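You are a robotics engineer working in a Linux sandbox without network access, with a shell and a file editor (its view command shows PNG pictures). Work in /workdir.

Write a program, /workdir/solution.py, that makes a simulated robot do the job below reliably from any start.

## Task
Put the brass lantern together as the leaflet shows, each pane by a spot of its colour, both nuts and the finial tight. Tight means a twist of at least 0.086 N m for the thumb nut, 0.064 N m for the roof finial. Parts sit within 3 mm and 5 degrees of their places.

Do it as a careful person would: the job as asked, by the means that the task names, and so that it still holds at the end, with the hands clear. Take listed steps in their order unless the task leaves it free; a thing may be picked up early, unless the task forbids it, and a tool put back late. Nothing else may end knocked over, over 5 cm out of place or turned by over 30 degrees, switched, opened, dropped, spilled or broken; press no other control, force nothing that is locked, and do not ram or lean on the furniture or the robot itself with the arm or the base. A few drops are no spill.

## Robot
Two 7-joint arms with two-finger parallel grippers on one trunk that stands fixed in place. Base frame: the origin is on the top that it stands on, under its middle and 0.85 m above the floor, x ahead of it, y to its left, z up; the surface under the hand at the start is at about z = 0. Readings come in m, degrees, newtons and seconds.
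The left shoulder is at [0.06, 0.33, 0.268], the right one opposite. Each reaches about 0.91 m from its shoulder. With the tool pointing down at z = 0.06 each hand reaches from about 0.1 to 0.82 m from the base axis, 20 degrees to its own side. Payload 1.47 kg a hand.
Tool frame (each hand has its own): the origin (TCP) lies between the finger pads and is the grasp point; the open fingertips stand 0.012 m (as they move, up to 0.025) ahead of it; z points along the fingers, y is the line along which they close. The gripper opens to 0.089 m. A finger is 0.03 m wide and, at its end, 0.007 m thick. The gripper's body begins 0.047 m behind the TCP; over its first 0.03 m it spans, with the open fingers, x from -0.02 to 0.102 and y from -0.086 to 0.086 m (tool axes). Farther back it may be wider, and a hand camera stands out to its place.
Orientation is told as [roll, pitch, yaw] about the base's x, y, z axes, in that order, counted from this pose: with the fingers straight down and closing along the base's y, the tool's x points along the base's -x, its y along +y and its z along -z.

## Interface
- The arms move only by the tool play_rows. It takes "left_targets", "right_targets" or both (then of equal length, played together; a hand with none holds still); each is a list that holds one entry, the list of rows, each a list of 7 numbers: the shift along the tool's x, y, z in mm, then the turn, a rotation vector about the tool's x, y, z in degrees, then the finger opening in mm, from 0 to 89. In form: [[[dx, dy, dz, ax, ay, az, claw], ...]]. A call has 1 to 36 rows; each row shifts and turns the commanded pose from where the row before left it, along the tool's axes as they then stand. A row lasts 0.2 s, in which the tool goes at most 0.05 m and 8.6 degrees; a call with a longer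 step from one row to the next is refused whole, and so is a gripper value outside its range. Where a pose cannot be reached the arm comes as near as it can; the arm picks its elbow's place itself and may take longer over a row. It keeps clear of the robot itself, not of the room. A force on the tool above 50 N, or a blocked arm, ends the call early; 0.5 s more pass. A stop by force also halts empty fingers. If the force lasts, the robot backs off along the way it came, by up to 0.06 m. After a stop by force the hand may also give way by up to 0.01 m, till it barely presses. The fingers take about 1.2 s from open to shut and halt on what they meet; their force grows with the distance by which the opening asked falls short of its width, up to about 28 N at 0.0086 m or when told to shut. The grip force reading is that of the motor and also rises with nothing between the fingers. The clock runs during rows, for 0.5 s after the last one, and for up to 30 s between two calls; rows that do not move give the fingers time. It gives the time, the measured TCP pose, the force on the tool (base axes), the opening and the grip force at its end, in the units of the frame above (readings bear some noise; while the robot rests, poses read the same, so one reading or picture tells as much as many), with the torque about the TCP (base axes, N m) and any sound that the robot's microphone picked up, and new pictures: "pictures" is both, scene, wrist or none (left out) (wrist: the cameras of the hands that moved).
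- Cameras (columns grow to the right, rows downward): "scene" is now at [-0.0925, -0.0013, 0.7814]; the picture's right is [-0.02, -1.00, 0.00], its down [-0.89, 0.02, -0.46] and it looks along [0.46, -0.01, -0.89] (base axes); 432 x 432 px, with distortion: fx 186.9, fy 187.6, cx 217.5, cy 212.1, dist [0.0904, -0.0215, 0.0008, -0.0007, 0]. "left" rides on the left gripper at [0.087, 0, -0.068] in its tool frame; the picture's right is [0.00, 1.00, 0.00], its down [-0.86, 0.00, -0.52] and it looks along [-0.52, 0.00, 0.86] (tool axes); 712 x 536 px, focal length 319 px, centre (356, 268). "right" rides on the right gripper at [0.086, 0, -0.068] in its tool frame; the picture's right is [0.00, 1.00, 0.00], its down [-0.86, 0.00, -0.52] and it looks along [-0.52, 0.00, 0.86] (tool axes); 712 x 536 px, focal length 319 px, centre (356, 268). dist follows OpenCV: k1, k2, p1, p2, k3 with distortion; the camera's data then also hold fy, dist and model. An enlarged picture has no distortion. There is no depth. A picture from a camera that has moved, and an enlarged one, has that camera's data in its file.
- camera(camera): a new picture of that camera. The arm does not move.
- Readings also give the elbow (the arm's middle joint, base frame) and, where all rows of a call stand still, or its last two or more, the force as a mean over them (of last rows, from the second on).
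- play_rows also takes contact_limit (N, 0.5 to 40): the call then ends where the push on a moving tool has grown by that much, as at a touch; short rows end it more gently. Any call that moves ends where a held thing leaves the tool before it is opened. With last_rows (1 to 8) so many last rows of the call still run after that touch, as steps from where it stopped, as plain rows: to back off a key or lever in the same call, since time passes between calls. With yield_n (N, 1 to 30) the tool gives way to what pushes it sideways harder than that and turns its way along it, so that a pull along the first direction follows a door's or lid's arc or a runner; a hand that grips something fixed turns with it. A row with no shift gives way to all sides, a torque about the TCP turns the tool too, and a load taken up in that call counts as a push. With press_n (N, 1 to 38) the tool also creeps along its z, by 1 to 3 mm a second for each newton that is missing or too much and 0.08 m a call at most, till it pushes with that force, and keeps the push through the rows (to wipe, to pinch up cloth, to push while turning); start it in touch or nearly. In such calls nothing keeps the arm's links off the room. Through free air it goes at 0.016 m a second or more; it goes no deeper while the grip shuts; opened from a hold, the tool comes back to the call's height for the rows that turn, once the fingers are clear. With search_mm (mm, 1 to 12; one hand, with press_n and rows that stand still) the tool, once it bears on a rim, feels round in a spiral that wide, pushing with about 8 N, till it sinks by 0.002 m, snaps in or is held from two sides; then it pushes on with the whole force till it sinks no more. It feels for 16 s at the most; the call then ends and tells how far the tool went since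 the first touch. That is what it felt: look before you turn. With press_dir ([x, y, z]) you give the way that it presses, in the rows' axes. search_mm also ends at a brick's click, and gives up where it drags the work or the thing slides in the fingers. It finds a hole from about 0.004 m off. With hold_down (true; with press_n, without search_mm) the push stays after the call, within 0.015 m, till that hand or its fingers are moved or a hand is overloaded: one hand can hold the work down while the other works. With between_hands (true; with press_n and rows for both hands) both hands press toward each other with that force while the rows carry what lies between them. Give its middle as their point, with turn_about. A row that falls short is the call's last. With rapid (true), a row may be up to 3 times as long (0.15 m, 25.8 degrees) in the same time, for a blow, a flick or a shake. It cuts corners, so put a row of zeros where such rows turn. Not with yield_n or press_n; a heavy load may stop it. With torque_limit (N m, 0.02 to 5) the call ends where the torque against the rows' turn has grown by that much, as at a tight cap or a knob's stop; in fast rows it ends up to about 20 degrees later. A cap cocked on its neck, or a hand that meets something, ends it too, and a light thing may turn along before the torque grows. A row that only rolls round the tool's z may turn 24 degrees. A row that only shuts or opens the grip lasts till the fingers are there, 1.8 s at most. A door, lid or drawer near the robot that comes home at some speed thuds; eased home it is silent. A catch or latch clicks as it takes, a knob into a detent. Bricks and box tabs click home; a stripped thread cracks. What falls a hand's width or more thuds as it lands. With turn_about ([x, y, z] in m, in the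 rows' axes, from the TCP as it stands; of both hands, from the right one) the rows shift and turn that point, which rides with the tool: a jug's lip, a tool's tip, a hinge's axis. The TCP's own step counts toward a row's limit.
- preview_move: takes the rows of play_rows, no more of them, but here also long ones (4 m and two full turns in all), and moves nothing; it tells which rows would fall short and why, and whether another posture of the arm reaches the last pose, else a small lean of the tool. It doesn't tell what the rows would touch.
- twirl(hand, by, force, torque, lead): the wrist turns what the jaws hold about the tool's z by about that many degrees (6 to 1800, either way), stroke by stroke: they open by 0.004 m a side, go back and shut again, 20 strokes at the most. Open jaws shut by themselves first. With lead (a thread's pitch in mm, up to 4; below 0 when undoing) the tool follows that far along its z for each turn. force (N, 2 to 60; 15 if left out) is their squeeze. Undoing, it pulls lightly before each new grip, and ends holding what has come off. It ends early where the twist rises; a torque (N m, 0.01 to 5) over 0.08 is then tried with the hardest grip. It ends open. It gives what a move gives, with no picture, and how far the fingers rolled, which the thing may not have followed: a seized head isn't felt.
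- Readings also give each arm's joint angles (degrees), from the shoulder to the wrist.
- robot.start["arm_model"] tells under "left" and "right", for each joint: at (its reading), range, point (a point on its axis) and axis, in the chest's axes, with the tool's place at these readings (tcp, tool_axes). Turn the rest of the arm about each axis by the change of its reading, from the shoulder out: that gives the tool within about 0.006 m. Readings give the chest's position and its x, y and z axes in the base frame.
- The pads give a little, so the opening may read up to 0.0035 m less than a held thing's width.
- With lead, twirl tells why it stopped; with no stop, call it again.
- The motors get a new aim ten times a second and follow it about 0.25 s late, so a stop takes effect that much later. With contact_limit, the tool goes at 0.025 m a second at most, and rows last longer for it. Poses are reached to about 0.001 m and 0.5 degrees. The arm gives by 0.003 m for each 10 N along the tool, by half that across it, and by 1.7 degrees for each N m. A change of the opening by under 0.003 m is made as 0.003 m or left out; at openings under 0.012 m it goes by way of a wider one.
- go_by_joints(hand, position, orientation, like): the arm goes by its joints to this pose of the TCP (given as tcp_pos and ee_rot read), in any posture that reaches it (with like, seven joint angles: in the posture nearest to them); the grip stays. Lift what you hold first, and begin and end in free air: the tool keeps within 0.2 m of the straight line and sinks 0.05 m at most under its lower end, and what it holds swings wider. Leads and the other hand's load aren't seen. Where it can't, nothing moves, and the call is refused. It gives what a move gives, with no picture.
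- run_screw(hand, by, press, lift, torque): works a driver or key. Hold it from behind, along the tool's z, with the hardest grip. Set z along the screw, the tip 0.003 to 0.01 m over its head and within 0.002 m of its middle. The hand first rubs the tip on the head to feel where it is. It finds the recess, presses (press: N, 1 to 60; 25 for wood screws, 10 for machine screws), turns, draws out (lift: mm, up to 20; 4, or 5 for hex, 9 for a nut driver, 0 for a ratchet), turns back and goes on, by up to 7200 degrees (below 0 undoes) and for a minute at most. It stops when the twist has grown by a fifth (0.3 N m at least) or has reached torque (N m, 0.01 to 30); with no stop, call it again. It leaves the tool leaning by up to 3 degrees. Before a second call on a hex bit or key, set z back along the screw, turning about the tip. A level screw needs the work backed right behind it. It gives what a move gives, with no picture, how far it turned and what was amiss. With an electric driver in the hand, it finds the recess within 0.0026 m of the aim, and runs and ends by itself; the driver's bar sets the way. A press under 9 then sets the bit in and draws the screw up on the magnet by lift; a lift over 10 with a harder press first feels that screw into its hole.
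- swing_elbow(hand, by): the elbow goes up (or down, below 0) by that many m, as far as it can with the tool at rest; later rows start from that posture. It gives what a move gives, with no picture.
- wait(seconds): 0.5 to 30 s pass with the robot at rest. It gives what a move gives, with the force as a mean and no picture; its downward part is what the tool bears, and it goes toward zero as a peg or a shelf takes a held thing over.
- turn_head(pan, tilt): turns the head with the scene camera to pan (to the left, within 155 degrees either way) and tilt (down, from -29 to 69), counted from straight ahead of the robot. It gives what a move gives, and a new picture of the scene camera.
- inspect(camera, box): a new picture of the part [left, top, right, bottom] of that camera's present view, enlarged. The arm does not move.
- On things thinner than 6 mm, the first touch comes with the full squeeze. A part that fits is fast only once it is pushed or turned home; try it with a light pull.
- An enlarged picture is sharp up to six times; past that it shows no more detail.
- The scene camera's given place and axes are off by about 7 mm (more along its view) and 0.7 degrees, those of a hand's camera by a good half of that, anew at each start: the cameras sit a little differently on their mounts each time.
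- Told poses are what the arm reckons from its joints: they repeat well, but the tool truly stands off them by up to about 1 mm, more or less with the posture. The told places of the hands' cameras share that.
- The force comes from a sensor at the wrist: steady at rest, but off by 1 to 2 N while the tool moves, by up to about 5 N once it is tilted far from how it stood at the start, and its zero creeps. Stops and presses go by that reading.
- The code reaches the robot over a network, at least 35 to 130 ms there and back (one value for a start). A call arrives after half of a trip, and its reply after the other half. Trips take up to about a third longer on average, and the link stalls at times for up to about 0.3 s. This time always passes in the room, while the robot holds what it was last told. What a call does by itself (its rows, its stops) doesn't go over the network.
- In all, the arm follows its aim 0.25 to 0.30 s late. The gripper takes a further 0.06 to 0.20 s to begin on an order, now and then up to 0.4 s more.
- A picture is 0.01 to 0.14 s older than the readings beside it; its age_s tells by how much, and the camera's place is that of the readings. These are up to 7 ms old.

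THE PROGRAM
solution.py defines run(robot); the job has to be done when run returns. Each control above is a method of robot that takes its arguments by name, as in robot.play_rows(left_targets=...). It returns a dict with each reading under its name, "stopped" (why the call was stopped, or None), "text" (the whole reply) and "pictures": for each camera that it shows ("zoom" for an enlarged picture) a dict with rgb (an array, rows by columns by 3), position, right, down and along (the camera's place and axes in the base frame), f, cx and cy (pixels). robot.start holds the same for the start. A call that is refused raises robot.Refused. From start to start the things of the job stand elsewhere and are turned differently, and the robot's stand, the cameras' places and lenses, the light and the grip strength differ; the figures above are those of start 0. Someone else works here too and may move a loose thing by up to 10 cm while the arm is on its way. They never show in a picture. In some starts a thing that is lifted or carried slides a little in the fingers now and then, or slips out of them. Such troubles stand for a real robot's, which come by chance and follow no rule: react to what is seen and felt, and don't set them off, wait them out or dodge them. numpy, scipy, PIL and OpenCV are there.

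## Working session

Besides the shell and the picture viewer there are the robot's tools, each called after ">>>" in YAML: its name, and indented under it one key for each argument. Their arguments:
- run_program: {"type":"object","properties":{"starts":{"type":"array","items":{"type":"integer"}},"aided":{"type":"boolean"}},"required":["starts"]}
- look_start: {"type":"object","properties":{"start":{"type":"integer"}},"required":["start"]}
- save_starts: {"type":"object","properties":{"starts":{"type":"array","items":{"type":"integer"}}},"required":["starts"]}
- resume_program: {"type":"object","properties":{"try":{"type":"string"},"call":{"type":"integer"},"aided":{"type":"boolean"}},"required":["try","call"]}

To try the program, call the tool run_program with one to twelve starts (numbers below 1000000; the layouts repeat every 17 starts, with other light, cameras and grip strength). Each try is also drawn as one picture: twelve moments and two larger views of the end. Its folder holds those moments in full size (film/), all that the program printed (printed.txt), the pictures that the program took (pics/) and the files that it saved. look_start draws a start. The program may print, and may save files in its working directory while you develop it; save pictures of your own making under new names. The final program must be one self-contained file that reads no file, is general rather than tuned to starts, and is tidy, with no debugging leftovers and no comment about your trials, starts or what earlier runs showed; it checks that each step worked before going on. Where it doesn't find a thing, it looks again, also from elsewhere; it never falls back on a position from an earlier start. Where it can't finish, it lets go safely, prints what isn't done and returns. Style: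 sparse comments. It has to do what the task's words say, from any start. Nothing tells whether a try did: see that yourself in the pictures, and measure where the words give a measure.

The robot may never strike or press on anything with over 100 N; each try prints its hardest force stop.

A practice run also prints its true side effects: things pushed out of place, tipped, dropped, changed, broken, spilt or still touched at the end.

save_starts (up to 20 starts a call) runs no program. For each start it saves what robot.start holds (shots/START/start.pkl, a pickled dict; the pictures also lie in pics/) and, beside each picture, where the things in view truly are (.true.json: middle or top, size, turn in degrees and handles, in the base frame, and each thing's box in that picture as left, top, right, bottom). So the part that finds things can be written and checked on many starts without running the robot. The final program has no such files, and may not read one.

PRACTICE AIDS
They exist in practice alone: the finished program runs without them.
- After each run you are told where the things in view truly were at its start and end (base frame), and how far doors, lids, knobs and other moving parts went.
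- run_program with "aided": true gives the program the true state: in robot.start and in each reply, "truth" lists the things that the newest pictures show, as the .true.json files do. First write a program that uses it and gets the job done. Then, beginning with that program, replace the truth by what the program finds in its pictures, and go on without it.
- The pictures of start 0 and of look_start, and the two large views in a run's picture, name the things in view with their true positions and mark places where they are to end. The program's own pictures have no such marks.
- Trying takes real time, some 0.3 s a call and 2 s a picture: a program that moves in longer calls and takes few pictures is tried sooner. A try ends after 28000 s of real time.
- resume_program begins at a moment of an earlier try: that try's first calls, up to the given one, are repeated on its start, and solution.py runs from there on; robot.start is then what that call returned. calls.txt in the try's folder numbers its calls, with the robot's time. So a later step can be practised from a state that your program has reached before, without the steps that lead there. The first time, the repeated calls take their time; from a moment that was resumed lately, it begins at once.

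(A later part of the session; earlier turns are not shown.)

View /workdir/pics/a.png

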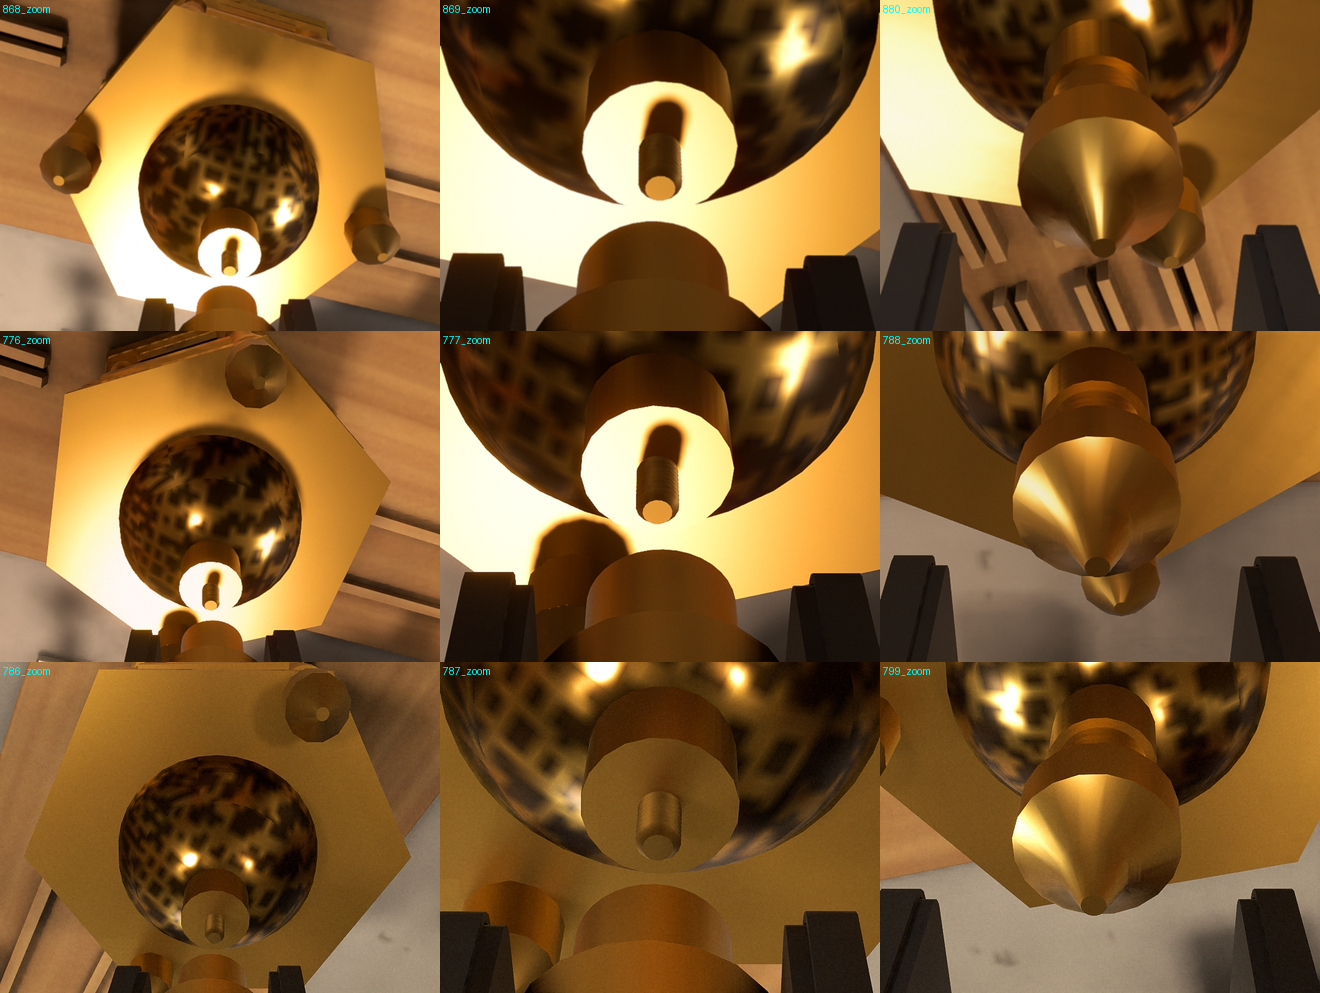

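```bash
cd /workdir/dev
cp /tmp/solution_056.py /workdir/dev/old/solution_056.py; cat arm.py
```

```text
from find import *

# ---------------------------------------------------------------- the arms

SHUT = 0.
WIDE = 89 * MM
PAD, LINK = 16 * MM, .05
TOUCH = 4.


class Setback(Exception):
    """A step did not go as planned."""


class OutOfReach(Setback):
    """The arm could not do what was asked of it."""


def told(reply, words):
    return words in (reply['stopped'] or '')


def fingertip(width):
    """How far the fingertips stand ahead of the TCP."""
    return np.sqrt(.055 ** 2 - (width / 2 - .0089) ** 2) - .03


def hand_blocks(width):
    """Blocks that hold one half of the hand, each as (low, high) corners in the tool frame."""
    y, z = width / 2, fingertip(width)
    return np.array([[(-PAD, y, z - .04), (PAD, y + .0065, z)],
                     [(-.009, y, z - .04), (.009, y + .0135, z - .009)],
                     [(-.012, y - .002, z - .06), (.012, y + .022, z - .036)],
                     [(-.012, y - .002, z - .07), (.012, y + .036, z - .048)],
                     [(-.015, 0, z - .1), (.015, .056 + .34 * width, z - .06)],
                     [(-.028, 0, -.08), (.028, .05, -.047)],
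                     [(-.039, 0, -.2), (.039, .05, -.07)],
                     [(-.06, 0, -.13), (0, .02, -.086)],
                     [(0, 0, -.11), (.11, .022, -.06)]])


def strain(joints):
    """Cost of a posture with the elbow folded tight or swung aside, or with the wrist near the end of its roll."""
    return joints[2] ** 2 + joints[4] ** 2 / 2 + 300 * max(joints[3] - 2.96, 0) + 3 * max(abs(joints[6]) - 2.5, 0)


@functools.cache
def hand_shape(width_mm, blocks=9):
    halves = hand_blocks(width_mm * MM)[:blocks].transpose(0, 2, 1) / MM
    return Shape(*(box(x, ys, z) for x, y, z in halves for ys in (y, -y[::-1])))


class Arm:
    def __init__(self, robot, name):
        self.robot, self.name, self.side = robot, name, 1 if name == 'left' else -1
        model = robot.start['arm_model'][name]
        chest = frame(np.transpose(robot.start['chest axes']), robot.start['chest position'])
        self.zero, self.limits = np.radians(model['at']), np.radians(model['range']).T + [[.07], [-.07]]
        self.points, self.axes = apply(chest, model['point']), unit(model['axis']) @ chest[:3, :3].T
        self.home = chest @ frame(Rotation.from_matrix(np.transpose(model['tool_axes'])).as_matrix(), model['tcp'])
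        self.shoulder = self.points[1]
        self.rest = frame(tool_axes(160 * self.side), self.shoulder + [-.12, .45 * self.side, .2])
        _, points, axes = self.forward(self.solve(self.rest))
        idle = np.vstack([np.linspace(points[1] * [1, 1, 0], points[1], 12), np.linspace(points[1], points[2], 12),
                          points[1] + np.outer([-.055, .055], axes[1])])
        self.others = cKDTree(np.vstack([idle * [1, -1, 1], np.linspace([-.07, 0, 0], [-.11, 0, .8], 20)]))
        self.mount, self.white = np.eye(4), None
        self.aim, self.claw, self.holding = np.eye(4), WIDE, None
        self.read(robot.start)
        self.camera = inv(self.pose) @ camera_pose(robot.start['pictures'][name])

    def forward(self, joints):
        """Tool pose, and a point and the direction of each joint's axis."""
        R, t, points, axes = np.eye(3), np.zeros(3), [], []
        turns = Rotation.from_rotvec(self.axes * (joints - self.zero)[:, None]).as_matrix()
        for step, point, axis in zip(turns, self.points, self.axes):
            points.append(R @ point + t)
            axes.append(R @ axis)
            R, t = R @ step, t + R @ (point - step @ point)
        return frame(R, t) @ self.home, np.array(points), np.array(axes)

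    def distance(self, T):
        return np.linalg.norm((T[:3, 3] - self.shoulder)[:2])

    def solve(self, T, seed=None):
        """Joint angles that reach T, or None. The elbow is up, or swung aside where that helps close to the foot."""
        if seed is not None:
            return self.settle(T, seed)
        azimuth = heading(T[:3, 3] - .2 * T[:3, 2] - self.shoulder)
        roll, found = self.side * (heading(align(T[:3, 2], -UP) @ T[:3, 0]) - azimuth), []
        for swing in (0, 1, -1) if self.distance(T) < .2 else (0,):
            seed = [-self.side * azimuth, -20, 0, 120, 0, 70, roll] + swing * np.array([-50, -20, 65, 40, 45, 0, -33])
            if (joints := self.settle(T, np.radians(wrap(seed)))) is not None:
                found.append(joints)
                if strain(joints) < .5:
                    break
        return min(found, key=strain, default=None)

    def settle(self, T, seed):
        """Joint angles near the seed that reach T, or None."""
        joints, liked = seed.copy(), np.array([0, 0, 1.1, 0, .8, 0, 0]) * np.round(seed[2] / 1.2)
        for _ in range(60):
            P, points, axes = self.forward(joints)
            error = np.r_[(T - P)[:3, 3], .3 * Rotation.from_matrix(T[:3, :3] @ P[:3, :3].T).as_rotvec()]
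            J = np.vstack([np.cross(axes, P[:3, 3] - points).T, .3 * axes.T])
            inverse = J.T @ np.linalg.inv(J @ J.T + 1e-4 * np.eye(6))
            step = inverse @ error - (np.eye(7) - inverse @ J) @ ((joints - liked) * [0, 0, .5, 0, .15, 0, 0])
            joints += step * min(1, .3 / np.abs(step).max())
            joints[:6] = joints[:6].clip(*self.limits[:, :6])
            if np.abs(step).max() < .003:
                break
        joints[6] = np.radians(wrap(np.degrees(joints[6])))
        return joints if np.linalg.norm(error) < MM and abs(joints[6]) < self.limits[1, 6] else None

    def links(self, joints):
        """Middles of the spheres that hold the wrist and the forearm."""
        T, points, axes = self.forward(joints)
        wrist, elbow = points[5], points[3]
        line = [apply(T, [0, 0, -.16]), points[6], wrist, wrist - axes[4] * (axes[4] @ (wrist - elbow)), elbow]
        housing = wrist + np.outer([-.05, .05], axes[5])
        return np.vstack([*(np.linspace(a, b, 8) for a, b in zip(line, line[1:])), housing])

    def room(self, T, joints):
        """The gap left to the robot's own body, to the other arm at rest and to the ends of the elbow and the wrist."""
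        hand = apply(T, hand_shape(60).points)
        own = np.linalg.norm(np.c_[(hand - self.shoulder)[:, :2], np.maximum(.2 - hand[:, 2], 0)], axis=1)
        return min(self.others.query(self.links(joints))[0].min() - LINK - .11, self.others.query(hand)[0].min() - .1,
                   own.min() - .08, (joints[3] - .7) / 10, (3.05 - joints[3]) / 8,
                   (self.limits[1, 6] - .1 - abs(joints[6])) / 5)

    def way_up(self, T, joints, height, margin=-.015):
        """Pose and joints to which the hand can rise from T, straight up or else back along its fingers; or None."""
        for way in (UP, -T[:3, 2]):
            if way[2] > .72:
                P = shift(*way * max(height - T[2, 3], 0) / way[2]) @ T
                high = self.solve(P, joints)
                if high is not None and abs(high[6] - joints[6]) < 1 and self.room(P, high) > margin:
                    return P, high

    def read(self, reply):
        roll, pitch, yaw = reply[self.name + '_ee_rot']
        self.pose = frame(tool_axes(yaw, pitch, roll), reply[self.name + '_tcp_pos'])
        self.width, self.joints = reply[self.name + '_width'], np.radians(reply[self.name + '_joint angles'])
        self.force = np.array(reply[self.name + '_ft_force'])
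        if reply['stopped'] or not near(self.aim, self.pose, 1.5 * MM, 1):
            self.aim = self.pose
        if self.holding and (self.width < max(self.holding - 8 * MM, .4 * MM) or told(reply, 'left the tool')):
            self.holding = None
            raise Setback('the part slipped out of the fingers')
        return reply

    def call(self, control, **arguments):
        try:
            return self.read(getattr(self.robot, control)(**arguments))
        except self.robot.Refused as refusal:
            self.aim = self.pose
            raise OutOfReach(str(refusal))

    def play(self, steps, **options):
        rows = [[*(step[:3] / MM), *np.degrees(step[3:]), self.claw / MM] for step in steps]
        return self.call('play_rows', **{self.name + '_targets': [np.array(rows).tolist()]}, **options)

    def line(self, *targets, pace=.03, touch=None):
        """Go straight from target to target. With `touch` (N), stop at a contact and return False."""
        poses = [self.aim]
        for T in targets:
            start, whole = poses[-1], untwist(inv(poses[-1]) @ T)
            count = int(max(np.linalg.norm(whole[:3]) / pace, np.degrees(np.linalg.norm(whole[3:])) / 7) + .99)
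            poses += [start @ twist(whole * (k + 1) / count) for k in range(count)]
        for k in range(0, len(poses) - 1, 36):
            part = poses[k:k + 37]
            self.aim = part[-1]
            reply = self.play([untwist(inv(a) @ b) for a, b in zip(part, part[1:])],
                              **({'contact_limit': touch} if touch else {}))
            if reply['stopped'] and touch:
                return False
            if reply['stopped']:
                raise Setback(reply['stopped'])
            if not near(self.pose, part[-1], 6 * MM):
                log('short', [(k, v) for k, v in reply.items() if not k.startswith(('left_', 'right_', 'chest', 'head', 'text', 'pict', 'stopped', 't'))], np.degrees(self.joints), self.pose[:3, 3], part[-1][:3, 3], self.force)
                raise OutOfReach('the arm fell short')
        return True

    def rub(self, path):
        """Go through these level offsets from where the hand is, pressing down lightly."""
        R, steps = self.aim[:3, :3], np.diff(path, axis=0, prepend=np.zeros((1, 3)))
        self.play(np.c_[steps @ R, 0 * steps], press_n=TOUCH, press_dir=(-R[2]).tolist())
        self.aim = self.pose

    def rise(self, height):
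        """Go up to this height: straight, or else back along the fingers, or else toward the arm's mid range."""
        for attempt in range(12):
            left, inward = height - self.aim[2, 3], self.shoulder + [.27, -.15 * self.side, 0] - self.aim[:3, 3]
            if left < 5 * MM:
                return
            detours = self.aim @ shift(z=-min(left, .05)), shift(*unit(inward[:2]) * left / 2, left) @ self.aim
            with contextlib.suppress(OutOfReach):
                if attempt % 3:
                    self.line(detours[attempt % 3 - 1], pace=.005, touch=TOUCH)
                elif top := self.way_up(self.aim, self.joints, height):
                    self.line(top[0])
        raise OutOfReach('the hand cannot get clear')

    def jump(self, T, joints):
        self.aim = T
        angles = Rotation.from_matrix(T[:3, :3] @ DOWN).as_euler('xyz', degrees=True)
        reply = self.call('go_by_joints', hand=self.name, position=T[:3, 3].tolist(), orientation=angles.tolist(),
                          like=np.degrees(joints).tolist())
        if reply['stopped']:
            raise Setback(reply['stopped'])

    def fingers(self, opening):
        self.claw, self.holding = min(opening, WIDE), None
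        self.play([np.zeros(6)])

    def view(self, box):
        picture = self.robot.inspect(camera=self.name, box=box)['pictures']['zoom']
        view = View(picture, self.mount, [(hand_shape(round(self.width / MM), 6), self.pose)])
        if self.white is None:
            self.white = white_of(view)
        view.masks = paints(view, self.white)
        return view

    def zoom(self, points, margin=12 * MM):
        """An enlarged picture of the place where these points are."""
        camera = self.robot.start['pictures'][self.name]
        p = apply(inv(self.pose @ self.camera @ self.mount), points)
        centre, depth = np.array([camera['cx'], camera['cy']]), p[:, 2:].clip(.03)
        low, high = ((p[:, :2] - margin) / depth).min(0), ((p[:, :2] + margin) / depth).max(0)
        half = centre * np.clip(((high - low) / 2 * camera['f'] / centre).max(), 1 / 6, 1)
        middle = ((low + high) / 2 * camera['f'] + centre).clip(half, 2 * centre - half)
        return self.view(np.r_[middle - half, middle + half].round().astype(int).tolist())
```

```bash
cd /workdir/dev; cat plan.py
```

```text
from arm import *

# ---------------------------------------------------------------- planning

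STANDOFF, LIFT = .045, .02
CLUTTER = .085
RELEASE = 7 * MM
FAR_LIMIT = .125
SLOPES = -50, -30, -15, 0, 10, 15, 20, 30, 35, 45, 55, 70
ROLLS = 0, -12, 12, -24, 24, -35, 35
SLACKS = (6, 0), (3.5, 2)


class Grasp(collections.namedtuple('Grasp', 'pose width cost slack slope roll draw',
                                   defaults=(None, 0, np.zeros(3)))):
    """A tool pose in a part's frame, with `slack` mm beside each open finger.

    One that can stand the part up leans to its top by `slope` degrees. `draw` is the way out from under an overhang.
    """

    @property
    def opening(self):
        return self.width + 2 * self.slack * MM


@functools.cache
def top_grasps(kind):
    if kind is CROWN:
        places = [side(k) @ shift(PANE_CIRCLE) @ spin(a) for k in range(6) for a in (90, -90)]
    elif kind is BASE:
        places = [corner(k) @ spin(a) for k in (0, 3) for a in (90, -90)]
    else:
        places = [spin(a) for a in range(0, 360, 180 if kind.flat else 15)]
    back = shift(z=-fingertip(kind.width - 2 * MM))
    return [Grasp(P @ frame(turn([0, 1, 0], tilt) @ DOWN, (kind.tip + PAD * np.sin(np.radians(abs(tilt)))) * UP) @ back,
                  kind.width, cost + abs(tilt) / 10 + kind.flat * max(tilt - 10, 0) / 8, slack)
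            for P in places for tilt in (0, 10, -10, 16, -16, 25, -25, 33, -33) if abs(tilt) <= kind.tilt
            for slack, cost in ((7, 0), (3.5, 2))]


def deepest(T, pose, pads, board):
    """A grasp pushed on along the fingers as far as the ground allows."""
    corners = apply(pose @ T, pads)
    return T @ shift(z=min(((corners[:, 2] - board.level(corners, MM)).min() - 1.5 * MM) / -(pose @ T)[2, 2], .012))


def side_grasps(kind, pose, board):
    """Grasps across a round part at this pose, which has its x axis as high as can be."""
    grasps, reach = [], fingertip(kind.width)
    line, rolls = np.outer(np.arange(*kind.band, MM), UP), ROLLS if abs(pose[2, 2]) < .98 else range(0, 360, 30)
    for slope, roll, (slack, extra) in itertools.product(SLOPES, rolls, SLACKS):
        R = turn(UP, roll) @ turn([0, 1, 0], -90 - slope)
        if (pose[:3, :3] @ R)[2, 2] > -.72:
            continue
        pads = np.vstack([hand_shape(round(kind.width / MM + 2 * gap), 2).points for gap in (0, slack)])
        lean, options = turn([0, 1, 0], -lean_for(kind, slope)) @ turn(UP, -roll), []
        for along in np.arange(-.01, kind.height + .02, MM):
            T = deepest(frame(R, (0, 0, along)) @ shift(z=-reach), pose, pads, board)
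            x, _, z = apply(inv(T), line).T
            touched = line[(np.abs(x) < PAD - MM) & (z < reach - 1.5 * MM), 2]
            if len(touched) > 5:
                stands = (apply(T, pads) @ lean[2]).min() > (kind.shape.points @ lean[2]).min() + 2.5 * MM
                stands = stands and slope + kind.lean > 30
                options.append((not stands, abs(touched.mean() - kind.band.mean()) / .01 + 8 / len(touched), along, T))
        extra += 6 * abs(pose[2, :3] @ R[:, 1])
        for lies, cost, _, T in [min(options), options[0], options[-1]] if options else []:
            grasps += [Grasp(T @ spin(flip), kind.width, cost + extra, slack,
                             None if lies or flip and slope < 50 else slope, roll) for flip in (0, 180)]
    return grasps


def rough_grasps(kind, pose, board):
    """Grasps of a lying part aslant or from end to end, which serve to bring it to a roomier place."""
    grasps, girth = [], kind.shape.points[np.abs(kind.shape.points[:, 0]) < 2 * MM]
    for skew in range(15, 180, 15) if kind is not CANDLE else ():
        level = turn([0, 1, 0], -90) @ turn(UP, skew)
        span = girth @ level[:, 1]
        ends = np.array([girth[np.abs(span - end) < .1 * MM].mean(0) for end in (span.min(), span.max())])
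        width = np.ptp(span)
        slant = angle(unit(ends[1] - ends[0]), level[:, 1])
        if slant >= 30:
            continue
        for tilt, aside, (slack, extra) in itertools.product(range(-40, 41, 10), (0, -8, 8, -12, 12), SLACKS):
            pads = np.vstack([hand_shape(round(width / MM + 2 * gap), 2).points for gap in (0, slack)])
            T = frame(level @ turn([0, 1, 0], tilt), ends.mean(0)) @ shift(aside * MM, 0, -fingertip(width))
            T = deepest(T, pose, pads, board)
            x, _, z = apply(inv(T), ends).T
            if np.abs(x).max() < PAD - 2 * MM and z.max() < fingertip(width) - 3 * MM:
                cost = 2 + extra + (abs(tilt) / 2 + abs(aside) + slant) / 10
                grasps += [Grasp(T @ spin(flip), width, cost, slack) for flip in (0, 180)]
    return grasps


def pane_turns(kind):
    """The four ways in which a pane fills the same place."""
    return [flip @ spin(a) for flip in (np.eye(4), upended(kind)) for a in (0, 180)]


def edge_grasps(kind, slopes, heights, depths):
    """Grasps of a pane by its long edges, with a pad's corner at these heights and depths behind its face (mm)."""
    width, options = 2 * PANE_HALF, itertools.product(slopes, heights, depths, (0, 180), SLACKS)
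    return [Grasp(spin(90) @ shift(kind.width / 2 - depth * MM, 0, height * MM) @ frame(turn([0, 1, 0], -90 - slope))
                  @ shift(-PAD, 0, -fingertip(width)) @ spin(flip), width, 5 / depth + height / 30 - 2 + extra, slack)
            for slope, height, depth, flip, (slack, extra) in options]


def face_grasps(kind, slopes, height):
    """Grasps of a pane by its faces, from over one long edge at this height (mm)."""
    return [Grasp(shift(PANE_HALF - .011, 0, height * MM) @ frame(turn([0, 1, 0], -90 - slope))
                  @ shift(z=.01 - fingertip(kind.width)) @ spin(flip), kind.width, extra, slack)
            for slope, flip, (slack, extra) in itertools.product(slopes, (0, 180), SLACKS)]


@functools.cache
def pane_grasps(kind):
    """Grasps of a fallen pane."""
    grasps = edge_grasps(kind, range(0, 91, 15), (58, 84), (2.4, 3.1, 7, 11))
    grasps += face_grasps(kind, range(0, 76, 15), 82) + face_grasps(kind, (0, 15, 30), 55)
    return [g._replace(pose=S @ g.pose) for g in grasps for S in pane_turns(kind)]


def lean_for(kind, slope):
    """Tilt at which a part held from the side is set down, so that the hand stays clear of the ground."""
    return np.clip(35 - slope, 0, kind.lean)


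def clearance(T, width, points):
    """Least gap between the points and the hand on its way along its z axis to T."""
    p = apply(inv(T), points)
    p = p[(np.abs(p[:, :2]) < .19).all(1) & (p[:, 2] < .1)]
    p[:, 1] = np.abs(p[:, 1])
    low, high = hand_blocks(width).transpose(1, 0, 2)
    low[:, 2], high[0, 2] = -1, high[0, 2] - 4 * MM
    p, low, high = (a.astype(np.float32).T for a in (p, low, high))
    gaps = np.maximum(low[..., None] - p[:, None], p[:, None] - high[..., None]).clip(0)
    return np.sqrt((gaps ** 2).sum(0).min(initial=1))


Choice = collections.namedtuple('Choice', 'cost arm grasp index goal')


class Planner:
    """Finds an arm, a grasp and a goal for one part, clear of the obstacle points."""

    def __init__(self, arms, board, obstacles, shunned, hang=0.):
        self.arms, self.board, self.obstacles, self.shunned = arms, board, obstacles, shunned
        self.height = obstacles[:, 2].max() + .055 + max(hang, .035)
        self.tree = cKDTree(obstacles)
        self.feet = np.vstack([np.linspace(arm.shoulder * [1, 1, 0], arm.shoulder, 14) for arm in arms])
        self.known = {}

    def beyond(self, points):
        """How far points reach past the board's far edge and past its ends, where the counter is crowded."""
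        x, y, _ = apply(inv(self.board.pose), points).T
        return x - self.board.half[0], np.abs(y) - self.board.half[1]

    def trespass(self, points, margin):
        """Cost of having points near or past the board's far edge, below the tops of the things there."""
        return max((self.beyond(points)[0] - np.interp(points[:, 2], [.2, .26], [0, .09])).max() + margin, 0) / .012

    def hand_cost(self, T, width, opening):
        key = (T[:3] + 1e-6).round(4).tobytes(), opening
            corners = np.vstack([apply(T, hand_shape(round(w / MM)).points) for w in (width, opening)])
            cost, (far, aside) = np.inf, self.beyond(corners)
            if (corners[:, 2] - self.board.level(corners, 0)).min() > .5 * MM and far.max() < FAR_LIMIT:
                close = self.obstacles[self.tree.query_ball_point(apply(T, [.02, 0, -.06]), .17)]
                gap = min(clearance(T, opening, close), clearance(T, opening, self.feet) - .06)
                if gap > 1.5 * MM:
                    cost = (4 * max(1 - gap / .015, 0) ** 2 + max(3.5 * MM - gap, 0) / (.3 * MM)
                            + max(self.trespass(corners - back * T[:3, 2], .01) for back in (0, STANDOFF))
                            + np.minimum(aside - .08, CLUTTER - corners[:, 2]).clip(0).max() / .01)
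            self.known[key] = cost

    def room(self, arm, T, joints):
        links = arm.links(joints)
        far, aside = self.beyond(links)
        gaps = [links[:, 2] - np.interp(aside, [0, .05], [BOARD_TOP, CLUTTER]), self.tree.query(links)[0],
                np.interp(links[:, 2], [.17, .27], [.065, FAR_LIMIT]) - far]
        return min(min(map(np.min, gaps)) - LINK, arm.room(T, joints))

    def reach(self, arm, T):
        """Cost of having this arm at T, and the step by which it rises from there."""
        key = (T[:3] + 1e-6).round(4).tobytes(), arm
            self.known[key], back = (np.inf, None), T @ shift(z=-STANDOFF)
            low = arm.solve(T)
            if low is not None and self.room(arm, T, low) > 0 and (middle := arm.solve(back, low)) is not None:
                postures = [(T, low), (back, middle)]
                postures += [arm.way_up(P, joints, self.height, 0) for P, joints in postures]
                if all(postures) and (gap := min(self.room(arm, *posture) for posture in postures)) > 0:
                    cost = (3 * max(1 - gap / .03, 0) + ((arm.distance(T) - .38) / .2) ** 2
                            + self.trespass(arm.links(middle)[8:], LINK) + strain(low)
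                            + sum(7 for other, P in self.shunned if other is arm and near(P, T, .02, 20)))
                    self.known[key] = cost, (postures[2][0] - T)[:3, 3]

    def goal(self, arm, grasp, goals, limit=np.inf):
        """Cost and index of the cheapest of the (cost, pose of the part) goals."""
        choice = None
        for index, (cost, pose) in enumerate(goals):
            T = pose @ grasp.pose
            if cost < limit:
                cost += self.hand_cost(T, grasp.width, grasp.width + RELEASE)
            if cost < limit:
                cost += self.reach(arm, T)[0]
            if cost < limit:
                limit, choice = cost, index
        return limit, choice

    def taking(self, arm, part, grasp):
        """Cost of reaching a part and of getting it out, and the grasp with the way out."""
        T, cloud = part.pose @ grasp.pose, part.cloud[::4] + LIFT * UP
        cost, along = self.reach(arm, T)[0], unit(part.pose[:3, 2] * [1, 1, 0])
        if part.seat is not None:
            return cost, grasp

        def gap(start, step):
            return min(self.tree.query(cloud + start + step * share, distance_upper_bound=.01)[0].min()
                       for share in np.linspace(.07, 1, 12))

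        fallen = part.kind.flat and not racked(part.kind, part.pose)
        for length in (0, .04, -.04, .07, -.07) if fallen and cost < np.inf else (0,):
            draw = along * length
            more, step = self.reach(arm, shift(*draw) @ T)
            if more < np.inf and gap(draw, step) > 4 * MM and (not length or gap(0, draw) > 1.5 * MM):
                squeeze = self.hand_cost(shift(*draw + LIFT * UP) @ T, grasp.width, grasp.width) if length else 0
                if squeeze < np.inf:
                    return max(cost, more) + squeeze + abs(length) / .02, grasp._replace(draw=draw)
        return np.inf, grasp

    def pick(self, part, grasps, goals, busy, least=np.inf):
        """The cheapest choice of an arm, a grasp and one of goals(grasp) that costs less than `least`, or None."""
        order, choice = itertools.count(), None
        picks = [(grasp.cost + self.hand_cost(part.pose @ grasp.pose, grasp.width, grasp.opening)
                  + .5 * (arm is not busy), next(order), arm, grasp, False) for grasp in grasps for arm in self.arms]
        heapq.heapify(picks)
        while picks and picks[0][0] + 1.5 < least:
            cost, _, arm, grasp, reached = heapq.heappop(picks)
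            if not reached:
                more, grasp = self.taking(arm, part, grasp)
                heapq.heappush(picks, (cost + more, next(order), arm, grasp, True))
                continue
            rest, index = self.goal(arm, grasp, goals(grasp), least - cost)
            if index is not None:
                least = cost + rest
                choice = Choice(least, arm, grasp, index, goals(grasp)[index][1])
        return choice

    def drag(self, part):
        """The arm, the pose of the shut fingers on a pane that lies flat and the step that takes it into the open."""
        middle, cloud, steps = apply(part.pose, part.kind.middle), part.cloud, []
        beside = cKDTree(self.obstacles[self.obstacles[:, 2] > cloud[:, 2].min() + MM, :2])
        for direction, length in itertools.product(range(0, 360, 15), (.02, .04, .06, .08)):
            step = bearing(direction) * length
            gaps = [beside.query((cloud + step * share)[:, :2])[0].min() for share in np.linspace(0, 1, 9)]
            if (min(gaps) > min(gaps[0], 5 * MM) - MM and gaps[-1] > gaps[0] + 5 * MM
                    and self.board.level(middle + step, -.02) == self.board.level(middle)):
                steps.append((length / .04 + 10 * max(1 - gaps[-1] / .03, 0), shift(*step)))
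        options = [(np.inf, None)]
        for arm, yaw, pitch in itertools.product(self.arms, range(0, 360, 30), (0, 15, -15, 30, -30)):
            T = frame(tool_axes(yaw, pitch), middle + part.kind.width / 2 * UP)
            press = Grasp(T @ shift(PAD * np.sign(T[2, 0].round(3)), 0, -fingertip(0)), 0, 0, 0)
            cost = abs(pitch) / 15 + self.goal(arm, press, [(0, np.eye(4))])[0]
            more, index = self.goal(arm, press, steps, options[-1][0] - cost) if cost < options[-1][0] else (0, None)
            if index is not None:
                options.append((cost + more, (arm, press.pose, steps[index][1])))
        return options[-1][1]

    def access(self, T, width):
        """Cost of taking a part with the hand at T."""
        return self.hand_cost(T, width, width + .012) + min(self.reach(arm, T)[0] for arm in self.arms)

    def spots(self, origin, reserved, room=.035, count=14):
        """Free places on the board as (cost, point), the roomy and near ones first."""
        x, y = (np.arange(.03 - half, half - .029, .01) for half in self.board.half)
        points = apply(self.board.pose, [(a, b, BOARD_TOP) for a in x for b in y])
        taken = np.vstack([self.obstacles[self.obstacles[:, 2] > BOARD_TOP + MM], *reserved])
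        free = cKDTree(taken[:, :2]).query(points[:, :2])[0]
        cost = np.linalg.norm(points - origin, axis=1) / .3 + 3 * np.maximum(1 - (free - room) / .04, 0)
        cost += np.where(free > room, 0, np.inf) + np.maximum(.05 - self.board.inside(points), 0) / .02
        found = []
        while len(found) < count and cost.min() < np.inf:
            found.append((cost.min(), points[cost.argmin()]))
            cost[np.linalg.norm(points - found[-1][1], axis=1) < .03] = np.inf
        return found
```

```bash
cd /workdir/dev; cat full.sh; bash full.sh; cat ../solution.py; cat sb.sh
```

```text
#!/bin/bash
cat > /workdir/solution.py <<EOT
import sys; sys.path.insert(0,'/workdir/dev')
from dbg import *
def run(robot):
    try: J.run(Proxy(robot))
    except Exception: print(traceback.format_exc()[-700:])
EOT
import sys; sys.path.insert(0,'/workdir/dev')
from dbg import *
def run(robot):
    try: J.run(Proxy(robot))
    except Exception: print(traceback.format_exc()[-700:])
#!/bin/bash
# sb.sh RUN [context] [width] [lines]: setbacks with context
for d in /workdir/runs/$1_start*; do echo "== $(basename $d) $(tail -1 $d/log.txt | cut -c1-100)"; grep -v '^S[0-9]*$' $d/log.txt | grep -B${2:-2} -h "setback\|Traceback\|Error" | grep -v '^--' | cut -c1-${3:-190} | head -${4:-24}; done
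```

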